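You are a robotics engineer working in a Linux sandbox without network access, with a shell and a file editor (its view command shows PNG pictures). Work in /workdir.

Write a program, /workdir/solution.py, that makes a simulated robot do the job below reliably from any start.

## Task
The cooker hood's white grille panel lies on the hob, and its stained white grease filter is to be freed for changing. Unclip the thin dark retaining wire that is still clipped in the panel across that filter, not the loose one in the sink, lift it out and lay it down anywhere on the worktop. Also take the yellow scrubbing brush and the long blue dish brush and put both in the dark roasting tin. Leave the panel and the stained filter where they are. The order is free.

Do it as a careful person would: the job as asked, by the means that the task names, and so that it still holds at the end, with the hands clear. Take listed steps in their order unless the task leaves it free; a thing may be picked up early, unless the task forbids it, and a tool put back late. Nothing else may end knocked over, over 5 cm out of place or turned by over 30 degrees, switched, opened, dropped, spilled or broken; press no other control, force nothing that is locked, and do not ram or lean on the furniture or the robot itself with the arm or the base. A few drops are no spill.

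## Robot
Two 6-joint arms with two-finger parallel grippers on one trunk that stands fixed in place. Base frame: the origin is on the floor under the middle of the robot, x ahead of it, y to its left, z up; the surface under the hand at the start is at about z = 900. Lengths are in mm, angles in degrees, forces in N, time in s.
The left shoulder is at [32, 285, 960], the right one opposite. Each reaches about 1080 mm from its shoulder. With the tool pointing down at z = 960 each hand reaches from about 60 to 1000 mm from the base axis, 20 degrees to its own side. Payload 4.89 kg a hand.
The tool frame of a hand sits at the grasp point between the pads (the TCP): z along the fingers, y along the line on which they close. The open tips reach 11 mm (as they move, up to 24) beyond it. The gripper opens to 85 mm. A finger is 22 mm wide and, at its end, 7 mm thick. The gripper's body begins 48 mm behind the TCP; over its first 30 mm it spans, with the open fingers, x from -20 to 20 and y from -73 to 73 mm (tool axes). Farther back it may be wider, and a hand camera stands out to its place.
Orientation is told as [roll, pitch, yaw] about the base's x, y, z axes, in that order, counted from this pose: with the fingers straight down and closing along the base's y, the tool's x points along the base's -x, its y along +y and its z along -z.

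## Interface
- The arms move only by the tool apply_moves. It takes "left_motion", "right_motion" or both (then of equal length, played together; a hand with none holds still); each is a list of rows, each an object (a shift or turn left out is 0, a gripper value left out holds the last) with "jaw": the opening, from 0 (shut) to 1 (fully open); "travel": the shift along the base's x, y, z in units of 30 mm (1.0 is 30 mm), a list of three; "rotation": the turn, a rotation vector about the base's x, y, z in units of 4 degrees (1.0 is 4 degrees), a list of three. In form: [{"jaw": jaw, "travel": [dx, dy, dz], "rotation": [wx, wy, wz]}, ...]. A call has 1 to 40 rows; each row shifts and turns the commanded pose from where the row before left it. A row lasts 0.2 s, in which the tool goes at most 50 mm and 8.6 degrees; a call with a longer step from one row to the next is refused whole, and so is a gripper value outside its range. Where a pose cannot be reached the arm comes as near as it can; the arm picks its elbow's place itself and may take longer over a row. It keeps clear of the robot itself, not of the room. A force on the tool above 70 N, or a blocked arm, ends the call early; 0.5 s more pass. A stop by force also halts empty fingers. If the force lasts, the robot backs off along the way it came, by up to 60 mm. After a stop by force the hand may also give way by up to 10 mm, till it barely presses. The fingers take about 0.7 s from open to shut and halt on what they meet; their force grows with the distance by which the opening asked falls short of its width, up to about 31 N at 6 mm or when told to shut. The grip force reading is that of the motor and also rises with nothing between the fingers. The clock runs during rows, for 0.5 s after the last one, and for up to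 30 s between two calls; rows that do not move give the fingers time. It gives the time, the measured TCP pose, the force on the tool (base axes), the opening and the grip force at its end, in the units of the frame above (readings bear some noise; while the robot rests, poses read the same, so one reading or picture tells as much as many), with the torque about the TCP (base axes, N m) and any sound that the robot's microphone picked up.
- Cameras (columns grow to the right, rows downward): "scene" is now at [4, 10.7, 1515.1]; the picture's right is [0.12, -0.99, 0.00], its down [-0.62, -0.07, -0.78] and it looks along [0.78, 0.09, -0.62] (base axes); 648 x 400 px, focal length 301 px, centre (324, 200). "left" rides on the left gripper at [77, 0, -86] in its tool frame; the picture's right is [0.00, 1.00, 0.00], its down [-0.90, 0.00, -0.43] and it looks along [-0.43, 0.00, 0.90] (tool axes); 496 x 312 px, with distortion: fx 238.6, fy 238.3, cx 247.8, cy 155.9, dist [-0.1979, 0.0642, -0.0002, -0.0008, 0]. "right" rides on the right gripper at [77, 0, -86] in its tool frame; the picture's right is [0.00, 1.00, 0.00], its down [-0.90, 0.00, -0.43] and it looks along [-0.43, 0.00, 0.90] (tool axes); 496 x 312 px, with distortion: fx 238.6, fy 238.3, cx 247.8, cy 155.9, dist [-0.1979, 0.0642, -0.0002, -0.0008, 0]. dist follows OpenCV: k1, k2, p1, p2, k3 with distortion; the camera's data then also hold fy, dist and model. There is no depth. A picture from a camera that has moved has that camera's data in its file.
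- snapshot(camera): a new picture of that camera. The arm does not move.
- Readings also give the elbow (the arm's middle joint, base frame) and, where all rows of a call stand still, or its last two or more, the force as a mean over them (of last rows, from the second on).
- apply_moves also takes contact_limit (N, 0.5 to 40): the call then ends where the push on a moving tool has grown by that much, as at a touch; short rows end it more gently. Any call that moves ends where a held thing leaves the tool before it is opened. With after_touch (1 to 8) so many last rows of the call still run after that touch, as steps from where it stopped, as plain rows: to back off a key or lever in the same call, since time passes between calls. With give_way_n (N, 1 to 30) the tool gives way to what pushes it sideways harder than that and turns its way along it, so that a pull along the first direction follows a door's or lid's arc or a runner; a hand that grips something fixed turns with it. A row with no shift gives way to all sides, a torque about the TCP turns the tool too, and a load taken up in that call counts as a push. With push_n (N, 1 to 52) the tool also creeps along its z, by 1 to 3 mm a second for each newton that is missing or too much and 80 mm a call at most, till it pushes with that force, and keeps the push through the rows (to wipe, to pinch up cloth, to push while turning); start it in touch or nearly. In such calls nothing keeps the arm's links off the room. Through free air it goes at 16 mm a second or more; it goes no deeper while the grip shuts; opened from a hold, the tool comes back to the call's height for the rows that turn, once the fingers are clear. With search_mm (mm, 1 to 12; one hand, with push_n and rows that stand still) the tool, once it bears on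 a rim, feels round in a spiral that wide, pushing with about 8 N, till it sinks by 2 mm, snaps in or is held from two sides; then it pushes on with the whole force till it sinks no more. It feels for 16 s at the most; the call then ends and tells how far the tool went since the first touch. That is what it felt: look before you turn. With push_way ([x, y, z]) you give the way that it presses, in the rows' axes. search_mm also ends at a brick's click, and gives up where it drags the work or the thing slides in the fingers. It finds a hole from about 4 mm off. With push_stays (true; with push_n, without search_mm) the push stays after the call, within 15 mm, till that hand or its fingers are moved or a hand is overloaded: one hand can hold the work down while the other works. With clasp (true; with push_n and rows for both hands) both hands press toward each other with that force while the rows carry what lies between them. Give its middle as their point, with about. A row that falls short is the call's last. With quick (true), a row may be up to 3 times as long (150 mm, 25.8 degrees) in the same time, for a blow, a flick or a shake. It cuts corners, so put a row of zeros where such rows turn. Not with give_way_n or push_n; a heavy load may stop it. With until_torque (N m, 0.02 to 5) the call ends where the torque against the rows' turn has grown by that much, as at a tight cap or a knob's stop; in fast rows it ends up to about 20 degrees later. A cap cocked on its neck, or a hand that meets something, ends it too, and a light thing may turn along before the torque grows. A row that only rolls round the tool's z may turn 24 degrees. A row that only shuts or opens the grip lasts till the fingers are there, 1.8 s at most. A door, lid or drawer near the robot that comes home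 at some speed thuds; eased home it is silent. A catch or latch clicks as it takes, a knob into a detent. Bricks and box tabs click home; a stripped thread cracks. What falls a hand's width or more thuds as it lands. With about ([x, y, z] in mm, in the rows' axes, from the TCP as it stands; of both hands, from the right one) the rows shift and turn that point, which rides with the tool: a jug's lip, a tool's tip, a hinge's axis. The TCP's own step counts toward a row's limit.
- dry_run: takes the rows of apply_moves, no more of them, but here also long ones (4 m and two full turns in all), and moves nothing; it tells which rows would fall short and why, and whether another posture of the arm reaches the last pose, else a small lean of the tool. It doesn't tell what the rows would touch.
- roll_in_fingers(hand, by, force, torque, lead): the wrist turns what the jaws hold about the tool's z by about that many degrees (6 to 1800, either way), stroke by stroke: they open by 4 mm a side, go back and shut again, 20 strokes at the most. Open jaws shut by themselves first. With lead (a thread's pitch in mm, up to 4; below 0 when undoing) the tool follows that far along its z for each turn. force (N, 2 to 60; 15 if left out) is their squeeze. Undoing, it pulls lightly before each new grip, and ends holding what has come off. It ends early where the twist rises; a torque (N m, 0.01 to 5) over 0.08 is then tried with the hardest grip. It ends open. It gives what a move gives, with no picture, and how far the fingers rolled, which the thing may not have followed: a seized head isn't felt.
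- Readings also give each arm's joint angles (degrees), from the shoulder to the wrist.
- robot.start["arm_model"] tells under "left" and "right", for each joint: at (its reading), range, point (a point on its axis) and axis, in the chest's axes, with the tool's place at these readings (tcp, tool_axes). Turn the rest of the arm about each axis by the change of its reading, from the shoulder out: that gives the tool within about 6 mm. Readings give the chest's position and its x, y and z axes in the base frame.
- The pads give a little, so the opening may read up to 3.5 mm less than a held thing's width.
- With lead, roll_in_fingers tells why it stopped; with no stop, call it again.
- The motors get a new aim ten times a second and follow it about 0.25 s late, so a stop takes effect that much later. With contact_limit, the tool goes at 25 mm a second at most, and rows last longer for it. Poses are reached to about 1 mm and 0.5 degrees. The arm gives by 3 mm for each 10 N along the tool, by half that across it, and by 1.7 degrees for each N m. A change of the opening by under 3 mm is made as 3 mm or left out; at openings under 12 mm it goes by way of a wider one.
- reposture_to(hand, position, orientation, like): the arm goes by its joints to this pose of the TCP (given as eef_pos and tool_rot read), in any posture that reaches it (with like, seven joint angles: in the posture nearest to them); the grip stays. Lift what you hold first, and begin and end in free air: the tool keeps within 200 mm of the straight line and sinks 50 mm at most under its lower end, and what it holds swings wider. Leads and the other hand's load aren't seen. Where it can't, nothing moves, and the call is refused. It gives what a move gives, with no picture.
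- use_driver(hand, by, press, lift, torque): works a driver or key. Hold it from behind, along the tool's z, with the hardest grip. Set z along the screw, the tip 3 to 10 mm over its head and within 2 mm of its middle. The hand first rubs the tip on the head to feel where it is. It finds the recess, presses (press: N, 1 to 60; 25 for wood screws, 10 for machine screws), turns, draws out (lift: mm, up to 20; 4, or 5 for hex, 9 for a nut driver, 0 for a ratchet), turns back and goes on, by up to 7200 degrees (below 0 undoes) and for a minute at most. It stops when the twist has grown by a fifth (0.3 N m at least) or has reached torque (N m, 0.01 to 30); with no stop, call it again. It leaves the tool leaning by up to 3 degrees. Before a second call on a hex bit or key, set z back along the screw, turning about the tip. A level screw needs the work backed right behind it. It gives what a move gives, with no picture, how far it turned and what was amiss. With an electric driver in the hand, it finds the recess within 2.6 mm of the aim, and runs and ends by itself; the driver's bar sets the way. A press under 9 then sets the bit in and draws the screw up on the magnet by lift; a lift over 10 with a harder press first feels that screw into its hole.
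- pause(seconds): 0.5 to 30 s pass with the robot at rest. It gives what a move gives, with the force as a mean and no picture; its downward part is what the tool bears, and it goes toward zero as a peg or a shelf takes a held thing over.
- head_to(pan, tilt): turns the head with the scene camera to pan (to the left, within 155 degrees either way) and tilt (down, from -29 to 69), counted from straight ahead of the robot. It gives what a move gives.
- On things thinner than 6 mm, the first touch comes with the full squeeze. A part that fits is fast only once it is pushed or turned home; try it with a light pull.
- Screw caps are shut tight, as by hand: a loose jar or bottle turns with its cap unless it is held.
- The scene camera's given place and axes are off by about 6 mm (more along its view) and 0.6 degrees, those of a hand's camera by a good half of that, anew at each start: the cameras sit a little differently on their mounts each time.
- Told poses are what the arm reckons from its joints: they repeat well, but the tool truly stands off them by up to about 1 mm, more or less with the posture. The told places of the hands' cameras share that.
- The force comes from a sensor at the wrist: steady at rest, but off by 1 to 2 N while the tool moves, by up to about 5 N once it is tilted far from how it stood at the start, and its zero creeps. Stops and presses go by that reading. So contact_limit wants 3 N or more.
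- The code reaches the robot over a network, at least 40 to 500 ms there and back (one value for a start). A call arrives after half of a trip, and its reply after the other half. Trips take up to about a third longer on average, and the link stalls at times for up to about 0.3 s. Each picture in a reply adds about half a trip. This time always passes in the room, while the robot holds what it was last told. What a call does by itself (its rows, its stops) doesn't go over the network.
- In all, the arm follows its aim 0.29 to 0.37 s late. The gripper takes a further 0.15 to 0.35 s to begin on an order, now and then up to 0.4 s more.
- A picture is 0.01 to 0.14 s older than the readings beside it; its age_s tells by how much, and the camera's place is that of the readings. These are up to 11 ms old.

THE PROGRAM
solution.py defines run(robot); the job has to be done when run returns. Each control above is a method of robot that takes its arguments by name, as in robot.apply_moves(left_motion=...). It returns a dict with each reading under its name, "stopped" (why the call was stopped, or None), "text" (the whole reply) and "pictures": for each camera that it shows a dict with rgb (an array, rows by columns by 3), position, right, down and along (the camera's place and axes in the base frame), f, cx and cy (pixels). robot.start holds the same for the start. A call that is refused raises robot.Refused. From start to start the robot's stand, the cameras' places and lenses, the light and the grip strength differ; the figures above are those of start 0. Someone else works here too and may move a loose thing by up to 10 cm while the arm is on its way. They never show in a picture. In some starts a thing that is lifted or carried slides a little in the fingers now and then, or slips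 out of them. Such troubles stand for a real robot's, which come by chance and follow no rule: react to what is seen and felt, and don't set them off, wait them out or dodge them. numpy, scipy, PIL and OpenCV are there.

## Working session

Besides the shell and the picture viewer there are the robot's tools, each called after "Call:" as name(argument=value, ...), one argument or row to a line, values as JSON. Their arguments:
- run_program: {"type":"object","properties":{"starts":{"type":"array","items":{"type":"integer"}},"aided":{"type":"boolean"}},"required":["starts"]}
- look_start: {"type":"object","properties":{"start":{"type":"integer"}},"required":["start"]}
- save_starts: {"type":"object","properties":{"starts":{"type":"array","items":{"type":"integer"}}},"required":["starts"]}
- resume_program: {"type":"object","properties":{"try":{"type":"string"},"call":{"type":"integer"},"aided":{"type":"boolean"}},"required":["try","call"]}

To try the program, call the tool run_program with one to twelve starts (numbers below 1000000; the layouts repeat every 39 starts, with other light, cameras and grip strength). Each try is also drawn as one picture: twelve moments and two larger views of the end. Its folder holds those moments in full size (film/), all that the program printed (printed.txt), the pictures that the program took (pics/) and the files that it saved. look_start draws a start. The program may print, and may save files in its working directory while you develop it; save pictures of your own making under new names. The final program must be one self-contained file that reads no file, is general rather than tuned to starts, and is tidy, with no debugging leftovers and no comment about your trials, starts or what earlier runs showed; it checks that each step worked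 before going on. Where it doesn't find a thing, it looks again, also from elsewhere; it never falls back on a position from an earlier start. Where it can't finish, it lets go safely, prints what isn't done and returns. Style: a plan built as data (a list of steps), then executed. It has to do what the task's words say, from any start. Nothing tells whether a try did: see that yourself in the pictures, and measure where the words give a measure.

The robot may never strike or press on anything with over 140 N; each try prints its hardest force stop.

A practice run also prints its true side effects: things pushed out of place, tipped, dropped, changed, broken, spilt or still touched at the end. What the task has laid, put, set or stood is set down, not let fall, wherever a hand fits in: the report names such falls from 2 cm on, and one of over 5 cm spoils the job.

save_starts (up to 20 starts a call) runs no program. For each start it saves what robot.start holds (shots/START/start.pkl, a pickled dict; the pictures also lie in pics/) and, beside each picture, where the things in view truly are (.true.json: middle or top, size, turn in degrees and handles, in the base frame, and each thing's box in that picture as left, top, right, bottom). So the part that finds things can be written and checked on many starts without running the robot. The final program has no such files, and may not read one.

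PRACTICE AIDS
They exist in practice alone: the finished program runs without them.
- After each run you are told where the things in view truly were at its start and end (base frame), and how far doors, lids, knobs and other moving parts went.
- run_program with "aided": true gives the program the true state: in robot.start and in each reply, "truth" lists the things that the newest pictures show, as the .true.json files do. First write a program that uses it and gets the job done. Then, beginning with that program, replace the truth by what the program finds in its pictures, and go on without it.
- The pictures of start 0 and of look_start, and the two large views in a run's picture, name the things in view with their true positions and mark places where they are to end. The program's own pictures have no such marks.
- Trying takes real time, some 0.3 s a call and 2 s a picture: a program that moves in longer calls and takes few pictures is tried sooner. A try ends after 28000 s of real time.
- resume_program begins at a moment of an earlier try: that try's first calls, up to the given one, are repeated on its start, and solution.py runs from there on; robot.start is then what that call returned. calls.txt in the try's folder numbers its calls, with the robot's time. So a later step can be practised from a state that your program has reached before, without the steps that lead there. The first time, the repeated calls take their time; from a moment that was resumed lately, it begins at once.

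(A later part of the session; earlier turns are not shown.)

```bash
cd /workdir; ls; wc -l src/*; cat mk.sh; cat src/a_geo.py
```

```text
aid1.py
base.py
cam.py
crop.py
dev.py
feat.py
hull.py
hull2.py
lg.sh
mk.sh
mont.py
pics
runs
shape.py
sheet.py
shots
solution.py
src
start0
t_br.py
t_col.py
t_pl.py
t_sp.py
t_tin.py
t_tin2.py
t_w.py
tab.py
tab.txt
v
  229 src/a_geo.py
  150 src/b_brush.py
  108 src/c_wire.py
  188 src/d_arm.py
  180 src/e_plan.py
  285 src/f_job.py
   28 src/z_debug.py
 1168 total
#!/bin/bash
cd /workdir; cat src/[a-z]_*.py > solution.py; python3 -c "import ast;ast.parse(open('solution.py').read())"; wc -l solution.py
"""Frees the cooker hood's grease filter: both brushes go into the roasting tin, and the
retaining wire is unclipped and laid on the worktop.

Lengths are in mm, angles in degrees, forces in N; places are in the robot's base frame.
"""
from contextlib import suppress
from dataclasses import dataclass
from typing import Callable

import cv2
import numpy as np
from scipy.ndimage import map_coordinates
from scipy.optimize import least_squares
from scipy.spatial.distance import cdist
from scipy.spatial.transform import Rotation

WORKTOP = 900.0                     # height of the worktop
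HOB_HEIGHT = 50.0                   # what lies on the hob is about so far above the worktop
TIN_RIM = np.array([345.0, 262.0])  # outer length and width of the tin's rim
TIN_FLOOR = np.array([290.0, 200.0])
TIN_HEIGHT = 65.0
WIRE_LENGTH = 378.0                 # the wire is a U: two legs so long ...
WIRE_SPAN = 180.0                   # ... and so far apart

UP = np.array([0.0, 0.0, 1.0])
FINGERS_DOWN = np.diag([-1.0, 1.0, -1.0])
CAMERA_IN_TOOL = np.array([77.0, 0.0, -86.0])
FULL_OPENING = 85.0


class Setback(Exception):
    """A step did not work out; its task is begun again from a fresh look."""


# ---------------------------------------------------------------- geometry

def unit(vector):
    return vector / np.linalg.norm(vector, axis=-1, keepdims=True)


def turn(axis, angle):
    return Rotation.from_rotvec(np.multiply(axis, angle), degrees=True).as_matrix()


def level(heading):
    """The level direction with this heading."""
    return np.array([np.cos(np.radians(heading)), np.sin(np.radians(heading)), 0.0])


def heading_of(vector):
    return np.degrees(np.arctan2(vector[1], vector[0]))


def angle_between(a, b):
    return np.degrees(np.arccos(np.clip(a @ b, -1, 1)))


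def steps(first, last, step):
    return np.arange(first, last + step / 2, step)


@dataclass
class Pose:
    place: np.ndarray
    axes: np.ndarray

    def outward(self, points):
        """From this frame to the base frame."""
        return np.asarray(points) @ self.axes.T + self.place

    def inward(self, points):
        """From the base frame to this frame."""
        return (np.asarray(points) - self.place) @ self.axes

    def shifted(self, by):
        return Pose(self.place + by, self.axes)

    def carried(self, start, end):
        """Where this frame gets to if it rides along from pose start to pose end."""
        return Pose(end.outward(start.inward(self.place)), end.axes @ start.axes.T @ self.axes)


# ---------------------------------------------------------------- pictures

class View:
    """One picture with the camera that took it."""

    def __init__(self, picture, opening=None):
        self.camera = Pose(np.array(picture["position"], float),
                           np.column_stack([picture[k] for k in ("right", "down", "along")]))
        self.focal = np.array([picture["f"], picture.get("fy", picture["f"])], float)
        self.centre = np.array([picture["cx"], picture["cy"]], float)
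        self.distortion = np.array(picture.get("dist", np.zeros(5)), float)
        rgb = np.asarray(picture["rgb"], np.float32)
        self.light = np.log(rgb.mean(axis=2) + 8)
        self.fine = blur(self.light, 0.6)
        self.colour = np.log(blur(rgb, 0.7) + 8)
        coolness = np.percentile(np.diff(self.colour), 80, axis=(0, 1)) - 0.03
        self.colour += np.array([coolness[0], 0, -coolness[1]], np.float32)
        rows, columns = np.indices(self.light.shape)
        self.covered = np.zeros(self.light.shape, bool)
        if opening is not None:
            aside = np.abs(columns - self.centre[0])
            self.covered = (rows > 168) & (aside > 0.85 * opening - 10) | (rows > 280)

    def pixels(self, points):
        """Pixel places of points, and which of them the picture shows."""
        local = self.camera.inward(points)
        flat = np.clip(local[..., :2] / np.maximum(local[..., 2:], 1.0), -3, 3)
        square = (flat ** 2).sum(axis=-1, keepdims=True)
        k1, k2, _, _, k3 = self.distortion
        at = flat * (1 + square * (k1 + square * (k2 + square * k3))) * self.focal + self.centre
        inside = np.clip(at, 0, np.array(self.light.shape[::-1]) - 1)
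        shown = (local[..., 2] > 1) & (inside == at).all(axis=-1)
        return inside, shown & ~self.covered[inside[..., 1].astype(int), inside[..., 0].astype(int)]

    def sample(self, image, points):
        """Values of an image at the places of points, and which of them are shown."""
        at, shown = self.pixels(points)
        return map_coordinates(image, [at[..., 1], at[..., 0]], order=1), shown

    def rays(self, pixels):
        matrix = np.array([[self.focal[0], 0, self.centre[0]], [0, self.focal[1], self.centre[1]], [0, 0, 1]])
        flat = cv2.undistortPoints(np.reshape(pixels, (-1, 1, 2)).astype(float), matrix, self.distortion)[:, 0]
        return unit(np.column_stack([flat, np.ones(len(flat))]) @ self.camera.axes.T)

    def on_level(self, pixels, height):
        rays = self.rays(pixels)
        return self.camera.place + rays * (height - self.camera.place[2]) / np.minimum(rays[:, 2:], -1e-3)


def level_grid(xs, ys, height):
    x, y = np.meshgrid(xs, ys, indexing="ij")
    return np.dstack([x, y, np.full(x.shape, height)])


def blur(image, sigma):
    return cv2.GaussianBlur(np.asarray(image, np.float32), (0, 0), sigma)


def peak(score):
    return np.unravel_index(np.argmax(score), score.shape)


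def yellow(view):
    red, green, blue = np.moveaxis(view.colour, 2, 0)
    return (np.minimum(2 * green - red - blue + 0.3, green - blue) > 0.65) & (red > green) & (red < green + 0.5)


def blue(view):
    red, green, blue = np.moveaxis(view.colour, 2, 0)
    return (blue - green > 0.17) & (green - red < 1.1 * (blue - green)) & (blue > np.log(50))


# ---------------------------------------------------------------- the filter, the tin and free worktop

def find_filter(view):
    """The middle of the stained filter: the largest bright, warm-coloured patch at hob height."""
    grid = level_grid(steps(400, 1150, 5), steps(-700, 700, 5), WORKTOP + HOB_HEIGHT)
    warmth, shown = view.sample(view.colour[..., 0] - view.colour[..., 2], grid)
    light, _ = view.sample(view.light, grid)
    stain = np.clip(warmth - np.median(warmth[shown]), 0, 0.25) * (light > np.median(light[shown]) + 0.1) * shown
    score = cv2.blur(stain, (100, 70), borderType=cv2.BORDER_CONSTANT)
    if score.max() < 0.06:
        return None
    return grid[score > 0.9 * score.max()].mean(axis=0)


def tin_outline():
    """Places along the rim's outer edge in the tin's frame, each with the heading of its normal."""
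    x, y = TIN_RIM / 2
    quarter = [(x, 25, 0), (x, 75, 0), (x - 11, y - 11, 45), (x - 11, y - 11, 45),
               (120, y, 90), (72, y, 90), (24, y, 90)]
    return [(np.array([a * px, b * py]), a * b * normal)
            for px, py, normal in quarter for a in (1, -1) for b in (1, -1)]


def straight_edges(light, heading):
    """How clearly each place of a picture lies on a straight edge that faces this heading (0 to 1)."""
    across, along, _ = np.moveaxis(level_grid(steps(-12, 12, 1), steps(-12, 12, 1), 0) @ turn(UP, heading), 2, 0)
    kernel = across * np.exp(-across ** 2 / 2.5 - along ** 2 / 40)
    return np.tanh(np.abs(cv2.filter2D(light, -1, kernel / kernel.clip(0).sum())) / 0.25)


def find_tin(view, near=None, reach=140.0):
    """The tin's pose (origin in the middle of its foot, x along its length): a rounded rectangle of
    edges at rim height round a dark, plain inside."""
    cell, pad = 3.0, 76
    low, high = ((380, -550), (950, 650)) if near is None else (near[:2] - reach, near[:2] + reach)
    grid = level_grid(*[steps(a - pad * cell, b + pad * cell, cell) for a, b in zip(low, high)], WORKTOP + TIN_HEIGHT)
    light, shown = view.sample(view.light, grid)
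    brushes = cv2.dilate((yellow(view) | blue(view)).astype(np.float32), np.ones((7, 7)))
    shown &= view.sample(brushes, grid)[0] < 0.5
    shown = cv2.erode(shown.astype(np.uint8), np.ones((5, 5))) > 0
    edges = {heading: blur(straight_edges(light, heading), 0.8) * shown for heading in range(0, 180, 3)}
    busy = blur(np.max(list(edges.values()), axis=0), 8)
    dark = np.clip(np.median(light[shown]) - blur(light, 3), -0.3, 0.3) * shown
    inside = 0.45 * dark - 0.4 * busy
    filling = level_grid(steps(-100, 100, 50), steps(-80, 80, 53), 0)[..., :2].reshape(-1, 2)
    best = (-np.inf,)
    for heading in edges:
        def mean_at(layers):
            corners = [np.round(turn(UP, heading)[:2, :2] @ point / cell).astype(int) + pad for point, _ in layers]
            return sum(layer[i:i - 2 * pad, j:j - 2 * pad] for (i, j), (_, layer) in zip(corners, layers)) / len(layers)
        score = mean_at([(point, edges[(heading + normal) % 180]) for point, normal in tin_outline()]) \
            + mean_at([(point, inside) for point in filling])
        if score.max() > best[0]:
            i, j = peak(score)
            best = (score.max(), grid[pad + i, pad + j] * [1, 1, 0] + WORKTOP * UP, turn(UP, heading))
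    note('tin score', best[0], best[1])
    return Pose(*best[1:]) if best[0] > 0.45 else None


def bare_worktop(view, tin):
    """A grid on the worktop, and for each of its points how far it lies inside the plain surface round the tin."""
    cell = 4.0
    grid = level_grid(steps(250, 1000, cell), steps(-600, 1050, cell), WORKTOP)
    light, shown = view.sample(view.light, grid)
    tint, _ = view.sample(view.colour @ np.array([-1, 2, -1], np.float32), grid)
    change = np.hypot(*np.gradient(blur(light, 2))) + np.hypot(*np.gradient(blur(tint, 2.5)))
    plain = (shown & (change < 0.03)).astype(np.uint8)
    plain = cv2.morphologyEx(plain, cv2.MORPH_CLOSE, np.ones((2, 2)))
    plain = cv2.morphologyEx(plain, cv2.MORPH_OPEN, cv2.getStructuringElement(cv2.MORPH_ELLIPSE, (19, 19)))
    count, parts = cv2.connectedComponents(plain)
    beyond = np.abs(tin.inward(grid)[..., :2]) - TIN_RIM / 2
    beside = (beyond[..., 0] > 50) & (beyond[..., 0] < 130) & (beyond[..., 1] < -50)
    votes = np.bincount(parts[beside], minlength=count)
    bare = (votes > 0.12 * beside.sum())[parts] & (parts > 0)
    return grid, cell * cv2.distanceTransform(np.pad(bare.astype(np.uint8), 1), cv2.DIST_L2, 5)[1:-1, 1:-1]
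```

```bash
cd /workdir; cat src/b_brush.py src/c_wire.py
```

```text
# ---------------------------------------------------------------- the brushes

def beads(knots, lanes=(-1, 1), gap=8.0):
    """Balls (x, y, z, radius) strung along knots (x, half width, z, radius), in lanes side by side."""
    knots = np.array(knots, float)
    way = np.r_[0, np.cumsum(np.linalg.norm(np.diff(knots[:, :3], axis=0), axis=1))]
    at = np.linspace(0, way[-1], int(way[-1] / gap) + 2)
    string = np.column_stack([np.interp(at, way, column) for column in knots.T])
    return np.vstack([string * [1, lane, 1, 1] for lane in lanes])


def ring(x, z, radius, ball):
    return np.array([[*(radius * level(a) + [x, 0, z]), ball] for a in steps(0, 330, 30)])


@dataclass(frozen=True)
class Grip:
    """A way to hold a brush, in its own frame."""
    at: tuple           # the point that is to lie between the pads
    across: tuple       # the line on which the fingers close
    width: float        # of what they close on
    skew: float         # how far they may be turned from that line
    cost: float = 0.0


@dataclass(frozen=True, eq=False)
class Brush:
    """A brush's shape as balls. Its frame: x along it, z up from what its bristles stand on."""
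    name: str
    colour: Callable
    body: np.ndarray
    bristles: np.ndarray
    grips: tuple
    lane: float         # its preferred place across the tin, away from the robot

    def balls(self, pose):
        balls = np.vstack([self.body, self.bristles])
        return np.column_stack([pose.outward(balls[:, :3]), balls[:, 3]])

    def foot(self, pose):
        balls = self.balls(pose)
        return (balls[:, 2] - balls[:, 3]).min()

    def middle(self, pose):
        return pose.outward(self.body[:, :3].mean(axis=0))


DISH_BRUSH = Brush(
    "dish brush", blue,
    np.vstack([ring(-99, 25, 15.5, 6),
               beads([(-95, 5, 30, 5), (-64, 3.5, 32, 5), (-34, 2.5, 30, 5.5), (6, 4, 23, 5.5), (46, 7, 15, 6),
                      (81, 6, 11, 6.5), (118, 3, 8, 7)])]),
    ring(-99, 9, 16, 9),
    (Grip((-18, 0, 27), (0, 1, 0), 18, 90), Grip((2, 0, 23), (0, 1, 0), 19, 90, 8),
     Grip((-40, 0, 30), (0, 1, 0), 17, 90, 8), Grip((30, 0, 18), (0, 1, 0), 24, 90, 25),
     Grip((-62, 0, 32), (0, 1, 0), 18, 90, 25)),
    52.0)

SCRUBBING_BRUSH = Brush(
    "scrubbing brush", yellow,
    np.vstack([beads([(-77, 14, 27, 6), (-72, 18, 27, 6), (-30, 21, 27, 6), (10, 24, 27, 6), (35, 25, 27, 6),
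                      (55, 19, 27, 6), (74, 0, 27, 6)], (-1, 0, 1)),
               beads([(-67, 3, 35, 6), (-67, 4, 60, 6.5), (-52, 5.5, 74, 7), (32, 5.5, 74, 7), (46, 4, 60, 6.5),
                      (46, 3, 35, 6)])]),
    beads([(-68, 14, 10, 10), (35, 20, 10, 10), (66, 0, 10, 10)], gap=15),
    (Grip((-8, 0, 74), (0, 1, 0), 26, 28), Grip((-30, 0, 74), (0, 1, 0), 26, 28, 15),
     Grip((14, 0, 74), (0, 1, 0), 26, 28, 15), Grip((-8, 0, 74), (0, 0, 1), 16, 35, 10),
     Grip((-8, 12, 17), (0, 0, 1), 34, 35, 20), Grip((-8, -12, 17), (0, 0, 1), 34, 35, 20)),
    -45.0)


def spot_brush(brush, view, around, reach):
    """Roughly where a brush lies: the densest patch of its colour within reach of some given places."""
    grid = level_grid(steps(300, 1200, 5), steps(-750, 900, 5), WORKTOP + HOB_HEIGHT + 10)
    patch, shown = view.sample(brush.colour(view).astype(np.float32), grid)
    shown &= np.min([np.linalg.norm((grid - place)[..., :2], axis=2) for place in around], axis=0) < reach
    density = blur(patch * shown, 10)
    if density.max() < 0.04:
        return None
    close = np.linalg.norm(grid - grid[peak(density)], axis=2) < 170
    return np.average(grid[close], axis=0, weights=(patch * shown)[close])


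class Outline:
    """What one picture shows of a brush that lies near a given place."""

    def __init__(self, brush, view, near):
        self.view = view
        patch = cv2.morphologyEx(brush.colour(view).astype(np.uint8), cv2.MORPH_CLOSE, np.ones((3, 3)))
        parts = []
        for part in cv2.findContours(patch, cv2.RETR_EXTERNAL, cv2.CHAIN_APPROX_NONE)[0]:
            miss = np.linalg.norm(np.cross(view.rays(part), near - view.camera.place), axis=1)
            if cv2.contourArea(part) > 25 and miss.min() < 130 and np.median(miss) < 190:
                parts.append(part)
        border = np.vstack(parts + [np.zeros((0, 1, 2), int)])[:, 0]
        self.seen = len(border) > 50
        if not self.seen:
            return
        self.rays = view.rays(border[np.linspace(0, len(border) - 1, 90).astype(int)])
        room = cv2.drawContours(np.zeros_like(patch), parts, -1, 1, -1) | yellow(view) | blue(view) | view.covered
        room = cv2.morphologyEx(room, cv2.MORPH_CLOSE, np.ones((5, 5)))
        self.depth = cv2.distanceTransform(room, cv2.DIST_L2, 5) - cv2.distanceTransform(1 - room, cv2.DIST_L2, 5)

    def misfit(self, centres, radii):
        """How far the outline sticks out of the balls, and the balls out of the outline."""
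        offsets = centres - self.view.camera.place
        square = (offsets ** 2).sum(axis=1)
        uncovered = (np.sqrt(np.abs(square - (self.rays @ offsets.T) ** 2)) - radii).min(axis=1)
        depth, shown = self.view.sample(self.depth, centres)
        outside = (radii - depth * np.sqrt(square) / self.view.focal[0]) * shown
        return np.maximum(np.r_[uncovered, outside], 0)


def fit_brush(brush, views, near, guess=None):
    """The pose in which a brush best matches its outlines in the views, or None if none matches."""
    outlines = [outline for outline in (Outline(brush, view, near) for view in views) if outline.seen]
    if len(outlines) < len(views):
        return None
    middle = brush.body[:, :3].mean(axis=0)

    def moved(pose, change):
        axes = turn(change[3:], 0.5) @ pose.axes
        return Pose(brush.middle(pose) + change[:3] - axes @ middle, axes)

    def misfits(pose):
        return [outline.misfit(pose.outward(brush.body[:, :3]), brush.body[:, 3]) for outline in outlines]

    def settle(pose, scale, rounds):
        fit = least_squares(lambda x: np.concatenate(misfits(moved(pose, x - 100)) + [0.03 * (x - 100)]),
                            np.full(6, 100.0), loss="cauchy", f_scale=scale, diff_step=1e-3, max_nfev=rounds)
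        pose = moved(pose, fit.x - 100)
        strayed = np.linalg.norm(brush.middle(pose) - near) > 170
        return np.inf if strayed else fit.cost * (1.15 - 0.15 * pose.axes[2, 2]), pose

    guesses = [guess] if guess else []
    if not guesses:
        view = outlines[0].view
        points = view.on_level(view.pixels(view.camera.place + 100 * outlines[0].rays)[0], near[2])
        lengthwise = heading_of(np.linalg.svd(points - points.mean(axis=0))[2][0])
        for heading in (lengthwise, lengthwise + 180):
            for roll in (0, 90, -90, 180):
                axes = turn(UP, heading) @ turn([1, 0, 0], roll)
                guesses.append(Pose(points.mean(axis=0) - axes @ middle, axes))
    rough = sorted((settle(pose, 8, 12) for pose in guesses), key=lambda result: result[0])
    cost, pose = min((settle(pose, 2, 20) for _, pose in rough[:3]), key=lambda result: result[0])
    worst = max(np.minimum(misfit, 10).mean() for misfit in misfits(pose))
    note('fit', brush.name, worst, brush.middle(pose), Rotation.from_matrix(pose.axes).as_euler('xyz', degrees=True), brush.foot(pose))
    return pose if cost < np.inf and worst < 1.6 else None


# ---------------------------------------------------------------- the wire

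def thin_line(view, points, direction):
    """How much darker than both its sides (0 to 1) a line through the points is, and which are shown."""
    sight = points - view.camera.place
    gap = 1.2 + 1.8 * np.linalg.norm(sight, axis=-1, keepdims=True) / view.focal[0]
    aside = gap * unit(np.cross(direction, sight))
    middle, shown = view.sample(view.fine, points)
    sides = np.minimum(view.sample(view.fine, points + aside)[0], view.sample(view.fine, points - aside)[0])
    return np.clip((sides - middle) / 0.3, -0.5, 1) * shown, shown


def line_score(views, starts, ends, count=40):
    """How well straight lines between starts and ends match a thin dark line in all the views."""
    starts, ends = np.broadcast_arrays(starts, ends)
    direction = (ends - starts)[..., None, :]
    points = starts[..., None, :] + np.linspace(0, 1, count)[:, None] * direction
    found = [thin_line(view, points, direction) for view in views]
    return np.mean([dark.sum(axis=-1) / np.maximum(shown.sum(axis=-1), count / 2) for dark, shown in found], axis=0)


def line_candidates(view, near, reach, count=8):
    """The ends of the clearest 200 mm stretches of thin dark line in a view, laid at the height of near."""
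    cell = 1.5
    span = steps(-reach, reach, cell)
    light, shown = view.sample(view.fine, level_grid(span, span, 0) + near)
    flat = np.where(shown, light, np.nan).astype(np.float32)
    found = []
    for heading in range(180):
        middle = (len(span) - 1) / 2
        turned = cv2.warpAffine(flat, cv2.getRotationMatrix2D((middle, middle), -heading, 1), flat.shape,
                                borderValue=np.nan)
        dark = np.minimum(np.roll(turned, 3, axis=1), np.roll(turned, -3, axis=1)) - turned
        score = cv2.blur(np.nan_to_num(np.clip(dark / 0.3, -0.5, 1)), (1, int(200 / cell)))
        for _ in range(3):
            i, j = peak(score)
            found.append((score[i, j], near + turn(UP, heading) @ [span[i], span[j], 0], level(heading)))
            score[:, max(j - 6, 0):j + 7] = -1
    lines = []
    for _, place, direction in sorted(found, key=lambda line: -line[0]):
        if all(np.linalg.norm(np.cross(place - other, along)) > 15 or abs(direction @ along) < 0.95
               for other, along in lines):
            lines.append((place, direction))
    return [np.array([place - 100 * direction, place + 100 * direction]) for place, direction in lines[:count]]


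def lift_line(views, ends):
    """Of all lines in space that the first view shows as this one, the one that the other views show too."""
    eye = views[0].camera.place
    heights = steps(WORKTOP - 8, WORKTOP + 110, 1.5)[:, None]
    first, last = [eye + (end - eye) * (heights - eye[2]) / (end[2] - eye[2]) for end in ends]
    score = line_score(views[1:], first[:, None], last[None], 24) - np.abs(heights - heights.T) / 400
    i, j = peak(score)
    return np.array([first[i], last[j]])


def trim_line(views, ends, reach, step):
    """A line with its ends moved sideways to where it matches the views best."""
    shifts = steps(-reach, reach, step)[:, None] * unit(np.cross(UP, ends[1] - ends[0]))
    score = blur(line_score(views, (ends[0] + shifts)[:, None], (ends[1] + shifts)[None]), 0.5 / step)
    i, j = peak(score)
    return np.array([ends[0] + shifts[i], ends[1] + shifts[j]]), score[i, j]


def find_wire(views, near, reach=330.0):
    """The wire's pose (origin in its middle, x along its legs, y from leg to leg), or None."""
    best = (0.0, None)
    for ends in line_candidates(views[0], near, reach):
        ends, clear = trim_line(views, lift_line(views, ends), 2, 0.5)
        if clear <= best[0]:
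            continue
        along = unit(ends[1] - ends[0])
        across = unit(np.cross(UP, along))
        rolls = np.radians(np.r_[steps(-40, 40, 0.3), steps(140, 220, 0.3)])[:, None]
        ways = np.cos(rolls) * across + np.sin(rolls) * np.cross(along, across)
        spans = (WIRE_SPAN + steps(-4, 4, 1))[:, None, None] * ways
        span = spans[peak(line_score(views, ends[0] + spans, ends[1] + spans, 24))]
        legs = [ends, trim_line(views, ends + span, 3, 0.5)[0]]
        way = steps(-380, 380, 4)[:, None]
        found = [thin_line(view, leg.mean(axis=0) + way * unit(leg[1] - leg[0]), along)
                 for leg in legs for view in views]
        evidence = sum(dark - 0.4 * clear * shown for dark, shown in found)
        evidence = np.convolve(evidence, np.ones(int(WIRE_LENGTH / 4)), "same")
        slide = way[evidence >= evidence.max() - 0.5].mean()
        halves = [slide + np.array([[-0.45], [0.45]]) * WIRE_LENGTH] * 2
        score = min(line_score(views, *(leg.mean(axis=0) + half * unit(leg[1] - leg[0])))
                    for leg, half in zip(legs, halves))
        if score > best[0]:
            axes = np.column_stack([along, unit(span), np.cross(along, unit(span))])
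            best = (score, Pose(np.mean(legs, axis=(0, 1)) + slide * along, axes))
    note('wire', best[0], best[1] and best[1].place, best[1] and Rotation.from_matrix(best[1].axes).as_euler('xyz', degrees=True))
    return best[1] if best[0] > 0.25 else None


def finger_offset(view, tool, opening):
    """How far to the side the hand's camera shows the middle between the fingers, or None if unclear."""
    across = steps(-opening / 2 - 9, opening / 2 + 9, 0.25)
    pads = level_grid(steps(2, 18, 2), across, -11)[..., ::-1]
    profile = np.median(view.sample(view.light, tool.outward(pads))[0], axis=0)
    profile = cv2.morphologyEx(profile[None], cv2.MORPH_CLOSE, np.ones((1, 15)))
    rise = np.gradient(blur(profile, 2)[0])
    fitting = np.abs(across[None] - across[:, None] - opening) < 2 + 0.04 * opening
    score = np.minimum(rise[:, None], -rise[None]) + 0.2 * (rise[:, None] - rise[None])
    first, last = peak(score * fitting)
    note('fingers', across[first], across[last], score[first, last])
    return (across[first] + across[last]) / 2 if score[first, last] > 0.06 else None
```

```bash
cd /workdir; cat src/d_arm.py src/e_plan.py
```

```text
# ---------------------------------------------------------------- the arms

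def tool_axes(twist, lean=0.0, towards=0.0):
    """Fingers down, turned about the vertical by twist, their tips then leant towards a heading."""
    return turn(level(towards - 90), lean) @ turn(UP, twist) @ FINGERS_DOWN


def lean_and_twist(axes):
    """A tool's orientation as a level rotation vector and the twist that comes before it."""
    hinge = np.cross(-UP, axes[:, 2])
    lean = hinge / max(np.linalg.norm(hinge), 1e-9) * angle_between(-UP, axes[:, 2])
    return lean, heading_of(turn(lean, -1) @ -axes[:, 0])


def between(start, end, share):
    """A pose on the way from start to end, on which the wrist never turns through its back."""
    (lean0, twist0), (lean1, twist1) = lean_and_twist(start.axes), lean_and_twist(end.axes)
    axes = turn(lean0 + share * (lean1 - lean0), 1) @ tool_axes(twist0 + share * (twist1 - twist0))
    return Pose(start.place + share * (end.place - start.place), axes)


def gripper_balls(opening):
    """The gripper and its camera as balls (x, y, z, radius) in the tool's frame."""
    half = opening / 2
    side = [(x, half + 4, z, 4) for x in (-7, 0, 7) for z in (20, 12, 4, -4)]
    side += [(0, half + 10, -16, 11), (0, half + 17, -32, 16), (0, 0.4 * half + 36, -58, 21)]
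    middle = [(0, 0, -70, 24), (0, 0, -100, 42), (45, 0, -108, 22), (80, 0, -104, 30)]
    return np.vstack([side, np.array(side) * [1, -1, 1, 1], middle])


def placed(balls, pose):
    return np.column_stack([pose.outward(balls[:, :3]), balls[:, 3]])


def gap(balls, others):
    """The least distance between two sets of balls."""
    return (cdist(balls[:, :3], others[:, :3]) - balls[:, 3:] - others[:, 3]).min()


class Arm:
    """One arm with its gripper and camera."""

    RESTS = {"left": (290.0, 470.0, 1320.0), "right": (330.0, -340.0, 1320.0)}

    def __init__(self, robot, side):
        self.robot, self.side = robot, side
        self.base = np.add(robot.start["chest position"], robot.start["arm_model"][side]["point"][0])
        self.camera_offsets = []
        self.holding = False
        self.read(robot.start)

    def read(self, reply):
        axes = Rotation.from_euler("xyz", reply[self.side + "_tool_rot"], degrees=True).as_matrix()
        self.pose = Pose(np.array(reply[self.side + "_eef_pos"], float), axes @ FINGERS_DOWN)
        self.opening = reply[self.side + "_opening"]
        self.squeeze = reply[self.side + "_finger_force"]

    def outward(self, place):
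        """The heading from the arm's base to a place."""
        return heading_of(place - self.base)

    def slack(self, pose):
        """How much farther the arm could stretch at this pose; below 0 it is out of reach."""
        wrist = pose.place - 242 * pose.axes[:, 2] - self.base
        out = np.sqrt(max(wrist[0] ** 2 + wrist[1] ** 2 - 134 ** 2, 1))
        plane = heading_of(wrist) + np.sign(self.base[1]) * np.degrees(np.arctan2(134, out))
        twist = lean_and_twist(pose.axes)[1]
        if abs(twist - plane) > 160 or abs(twist) > 135:
            return -np.inf
        link = 100 * unit(np.cross(pose.axes[:, 2], level(plane + 90)))
        return 817 - np.hypot(out - link @ level(plane), wrist[2] - link[2])

    def within_reach(self, pose):
        """The pose, leant outward as far as it takes to reach it."""
        for lean in steps(0, 30, 2):
            leant = Pose(pose.place, turn(level(self.outward(pose.place) - 90), lean) @ pose.axes)
            if self.slack(leant) > 10:
                return leant
        return pose

    def rows(self, start, end, step):
        spin = np.degrees(Rotation.from_matrix(end.axes @ start.axes.T).magnitude())
        spin = max(spin, abs(lean_and_twist(end.axes)[1] - lean_and_twist(start.axes)[1]))
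        count = int(max(np.linalg.norm(end.place - start.place) / step, spin / min(7.0, step / 4))) + 1
        poses = [between(start, end, k / count) for k in range(count + 1)]
        return [{"travel": ((b.place - a.place) / 30).tolist(),
                 "rotation": (Rotation.from_matrix(b.axes @ a.axes.T).as_rotvec(degrees=True) / 4).tolist()}
                for a, b in zip(poses, poses[1:])]

    def send(self, rows, **options):
        """Plays rows; tells whether a touch ended them."""
        for first in range(0, len(rows), 40):
            reply = self.robot.apply_moves(**{self.side + "_motion": rows[first:first + 40]}, **options)
            self.read(reply)
            trace(self, reply, options)
            if self.holding and (self.opening < 1.0 or "left the tool" in (reply["stopped"] or "")):
                raise Setback("it slipped out of the fingers")
            if reply["stopped"]:
                if "as much as was asked" in reply["stopped"]:
                    return True
                raise Setback(reply["stopped"])
        return False

    def move(self, *poses, step=40.0, opening=None, feel=None):
        """Goes through the poses, step mm a row (one figure, or one for each pose). With feel (N) it stops
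        at a touch, and tells whether it did."""
        legs = zip((self.pose,) + poses, poses, np.broadcast_to(step, len(poses)))
        rows = [row for leg in legs for row in self.rows(*leg)]
        if opening is not None:
            rows[0]["jaw"] = opening / FULL_OPENING
        touched = self.send(rows, **({"contact_limit": feel} if feel else {}))
        if not touched and np.linalg.norm(self.pose.place - poses[-1].place) > 10:
            raise Setback(f"the {self.side} arm could not get there")
        return touched

    def travel(self, pose, opening=None):
        """Goes to a pose with the empty hand, over the top of all that stands on the hob."""
        top = WORKTOP + 190
        way = []
        for share in steps(0, 1, 0.2):
            via = between(self.pose, pose, share)
            way.append(self.within_reach(via.shifted(max(top - via.place[2], 0) * UP)))
        way = [via for via in way if min(np.linalg.norm(via.place - end.place) for end in (self.pose, pose)) > 5]
        self.move(*way, pose, opening=opening)

    def rest(self):
        pose = Pose(np.array(self.RESTS[self.side]), FINGERS_DOWN)
        if np.linalg.norm(self.pose.place - pose.place) > 10:
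            self.travel(pose, FULL_OPENING if self.pose.place[2] > WORKTOP + 150 else None)

    def set_opening(self, opening):
        self.send([{"jaw": min(opening / FULL_OPENING, 1.0)}])

    def grip(self):
        self.set_opening(0)
        self.holding = self.opening > 1.0

    def let_go(self):
        """Opens a little and draws back along the fingers."""
        self.holding = False
        self.set_opening(self.opening + 16)
        self.move(self.within_reach(self.pose.shifted(-70 * self.pose.axes[:, 2])), step=18)

    def make_safe(self):
        """Sets down whatever the hand may still hold, and gets it clear."""
        if self.holding and self.opening > 1.0:
            self.holding = False
            drop = self.pose.place[2] - WORKTOP - 20
            self.move(self.pose.shifted(-drop * UP), step=4, feel=5)
        self.holding = False
        if self.pose.place[2] < WORKTOP + 170:
            self.let_go()

    def viewpoint(self, target, distance, turned=0.0, tilt=12.0):
        """A pose from which the camera sees target, at least so far tilted from straight down."""
        sight = unit(np.array([-0.2, 0.0, 1.0]))
        for lean in steps(tilt - 12, 60, 3):
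            axes = tool_axes(turned, lean, turned)
            pose = Pose(target - axes @ (distance * sight + CAMERA_IN_TOOL), axes)
            if self.slack(pose) > 25:
                return pose
        raise Setback(f"the {self.side} hand cannot get a look at it")

    def picture(self):
        view = View(self.robot.snapshot(camera=self.side)["pictures"][self.side], self.opening)
        offset = finger_offset(view, self.pose, self.opening)
        if offset is not None:
            self.camera_offsets.append(offset)
        return view, self.pose

    def trued(self, pictures):
        """The views, with the camera's place corrected by where it sees the fingers."""
        offset = np.median(self.camera_offsets) if self.camera_offsets else 0.0
        for view, tool in pictures:
            view.camera = view.camera.shifted(-offset * tool.axes[:, 1])
        return [view for view, _ in pictures]

    def look(self):
        return self.trued([self.picture()])[0]

    def look_from(self, poses):
        pictures = []
        for pose in poses:
            self.travel(pose, FULL_OPENING)
            pictures.append(self.picture())
        return self.trued(pictures)


# ---------------------------------------------------------------- choosing grips, places and ways

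def cheapest(options, penalty):
    """The choice with the least cost plus penalty, of options given as (cost, choice)."""
    best = (np.inf, None)
    for cost, choice in sorted(options, key=lambda option: option[0]):
        if cost >= best[0]:
            break
        total = cost + penalty(choice)
        if total < best[0]:
            best = (total, choice)
    return best[1]


def tightness(room, wanted):
    return np.inf if room < -3 else 4 * max(wanted - room, 0)


def tin_balls(tin):
    """The tin's walls as balls."""
    corners = np.array([[1, 1], [1, -1], [-1, -1], [-1, 1], [1, 1]])
    round_it = np.vstack([np.linspace(a, b, 30) for a, b in zip(corners, corners[1:])])
    balls = [(*(point * (TIN_FLOOR + share * (TIN_RIM - TIN_FLOOR)) / 2), share * TIN_HEIGHT - 6, 7)
             for point in round_it for share in (0.35, 0.6, 0.8)] 
    balls += [(*(point * (TIN_RIM - 14) / 2), TIN_HEIGHT - 7, 7) for point in round_it]
    return placed(np.array(balls), tin)


def sweep(tool, opening):
    """The balls of the gripper on its last 60 mm along the fingers to a pose."""
    balls = gripper_balls(opening)
    return np.vstack([placed(balls, tool.shifted(-back * tool.axes[:, 2])) for back in (0, 20, 40, 60)])


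def approach_opening(grip):
    return grip.width + 20


def tool_on(brush, pose, grip, axes):
    """The tool's pose for a grip: as deep as the surface under the brush allows."""
    tool = Pose(pose.outward(grip.at), axes)
    balls = placed(gripper_balls(approach_opening(grip)), tool)
    short = brush.foot(pose) + 3 - (balls[:, 2] - balls[:, 3]).min()
    return tool.shifted(-max(short / -axes[2, 2], 0) * axes[:, 2])


def choose_place(arm, brush, pose, tool, tin, others):
    """The tool's pose for setting down in the tin a brush that it holds, the brush now being at pose."""
    flat = turn(UP, heading_of(pose.axes[:, 0]))
    roll = np.degrees(np.arctan2(*(flat.T @ pose.axes)[2:0:-1, 1]))
    resting = turn([1, 0, 0], roll if abs(roll) > 40 else 0)
    away = np.sign(tin.axes[0, 1])
    options = []
    for heading in heading_of(tin.axes[:, 0]) + np.array([0, 180]):
        for skew in (0, -12, 12):
            for tilt in (0, 7, 14):
                axes = turn(level(arm.outward(tin.place) - 90), tilt) @ turn(UP, heading + skew) @ resting
                spin = angle_between(pose.axes[:, 0], axes[:, 0])
                lying = Pose(tin.place, axes)
                middle = axes @ (brush.body[:, :3].min(axis=0) + brush.body[:, :3].max(axis=0)) / 2
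                lying = lying.shifted([-middle[0], -middle[1], WORKTOP + 4 - brush.foot(lying)])
                for along in (0, -20, 20, -45, 45):
                    for across in steps(-65, 65, 10):
                        cost = 0.3 * abs(across - brush.lane) + 0.15 * abs(along) + 0.05 * spin + abs(skew) + 2 * tilt
                        options.append((cost, lying.shifted(tin.axes @ [along, away * across, 0])))
    walls = tin_balls(tin)

    def penalty(lying):
        end = tool.carried(pose, lying)
        if arm.slack(end) < 12 or arm.slack(arm.within_reach(end.shifted(90 * UP))) < 10:
            return np.inf
        balls, hand = brush.balls(lying), sweep(end, 45)
        if (np.abs(tin.inward(balls[:, :3])[:, :2]) > TIN_RIM / 2).any():
            return np.inf
        return (tightness(gap(balls, walls), 18) + tightness(gap(hand, np.vstack([walls, others])), 8)
                + min(tightness(gap(balls, others), 12), 150))

    lying = cheapest(options, penalty)
    return lying and tool.carried(pose, lying)


def choose_grip(arm, brush, pose, tin, others):
    """A grip on a brush and the tool's axes for it, from which the brush can be set down in the tin."""
    obstacles = np.vstack([tin_balls(tin), others])
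    lengthwise = pose.axes[:, 0]
    options = []
    for grip in brush.grips:
        for lean in steps(0, 45, 3):
            for towards in arm.outward(pose.place) + (steps(-150, 180, 30) if lean else np.zeros(1)):
                fingers = tool_axes(0, lean, towards)[:, 2]
                closing = unit(np.cross(fingers, lengthwise))
                skew = min(angle_between(closing, side * pose.axes @ grip.across) for side in (1, -1))
                for side in (1, -1) if skew <= grip.skew else ():
                    axes = np.column_stack([np.cross(side * closing, fingers), side * closing, fingers])
                    twist = abs(lean_and_twist(axes)[1])
                    options.append((grip.cost + lean + 8 * skew / grip.skew + 0.03 * twist, (grip, axes)))
    placeable = {}

    def penalty(choice):
        grip, axes = choice
        tool = tool_on(brush, pose, grip, axes)
        shallow = tool.inward(pose.outward(grip.at))[2]
        if shallow > 21 or arm.slack(tool) < 12:
            return np.inf
        hand = sweep(tool, approach_opening(grip))
        cost = (tightness(gap(hand, obstacles), 8) + tightness(gap(hand, brush.balls(pose)), 4)
                + 2 * max(shallow - 10, 0) + max(12 - arm.slack(tool.shifted(-80 * axes[:, 2])), 0))
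        key = (grip.across, *np.round(lean_and_twist(axes)[0] / 12), round(lean_and_twist(axes)[1] / 30))
        if cost < np.inf and key not in placeable:
            placeable[key] = choose_place(arm, brush, pose, tool, tin, others) is not None
        return cost if cost < np.inf and placeable[key] else np.inf

    return cheapest(options, penalty)


def carrying_way(arm, brush, pose, start, end, others):
    """Tool poses that carry a brush from pose (the tool at start) to above end, no higher than is needed."""
    count = int(np.linalg.norm(end.place - start.place) / 35) + 4
    way = []
    for share in np.linspace(0, 1, count):
        tool = Pose(between(start, end, share).place, between(start, end, np.clip(1.6 * share - 0.4, 0, 1)).axes)
        raised = tool
        for _ in range(3):
            load = brush.balls(pose.carried(start, raised))
            lacking = WORKTOP + TIN_HEIGHT + 24 - (load[:, 2] - load[:, 3]).min()
            load = np.vstack([load, placed(gripper_balls(30), raised)])
            over = cdist(load[:, :2], others[:, :2]) < load[:, 3:] + others[:, 3] + 30
            below = (others[:, 2] + others[:, 3] + 22 - (load[:, 2:3] - load[:, 3:]))[over]
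            height = max(raised.place[2] + below.max(initial=lacking), tool.place[2] + 25)
            raised = arm.within_reach(Pose(np.r_[tool.place[:2], height], tool.axes))
        way.append(raised)
    return way


def wire_outline(wire):
    """Points along both legs of the wire."""
    return wire.outward(level_grid(np.linspace(-0.5, 0.5, 9) * WIRE_LENGTH, [-WIRE_SPAN / 2, WIRE_SPAN / 2], 0))


def room_at(worktop, points):
    """How far points lie inside the bare worktop."""
    grid, room = worktop
    at = (points - grid[0, 0])[..., :2] / (grid[1, 1] - grid[0, 0])[:2]
    return map_coordinates(room, [at[..., 0], at[..., 1]], order=1)


def choose_pinch(arm, wire, obstacles):
    """The tool's pose with its fingertips round a leg of the wire."""
    options = []
    for leg in (1, -1):
        for along in steps(-130, 130, 5):
            for flip in (0, 180):
                twist = (heading_of(wire.axes[:, 0]) + flip + 180) % 360 - 180
                place = wire.outward([along, leg * WIRE_SPAN / 2, 0]) + 22.5 * UP
                options.append((abs(along) + 0.1 * abs(twist), Pose(place, tool_axes(twist))))

    def penalty(tool):
        if arm.slack(tool.shifted(15 * UP)) < 8:
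            return np.inf
        return 3 * max(8 - arm.slack(tool.shifted(190 * UP)), 0) + tightness(gap(sweep(tool, 16), obstacles), 8)

    return cheapest(options, penalty)


def choose_spot(arm, held, worktop):
    """The tool's pose when the wire, which lies at held in the tool's frame, lies flat on bare worktop."""
    grid, room = worktop
    places = grid[::3, ::3][room[::3, ::3] > WIRE_SPAN / 2 + 12]
    options = []
    for twist in (-90, 0, 90):
        tool = Pose(np.zeros(3), tool_axes(twist))
        wire = Pose(tool.outward(held.place) * [1, 1, 0], tool.axes @ held.axes)
        margins = room_at(worktop, places[:, None, None] + wire_outline(wire) - wire.place).min(axis=(1, 2))
        options += [(np.linalg.norm(place - arm.pose.place) / 30 + abs(twist) / 30 - min(margin, 60),
                     tool.shifted(place - wire.place + 24 * UP)) for place, margin in zip(places, margins) if margin > 12]
    side = unit(held.place * [0, 1, 0])
    return cheapest(options, lambda tool: 0 if arm.slack(tool.shifted(WIRE_SPAN * tool.axes @ side + 260 * UP)) > 10
                    else np.inf)
```

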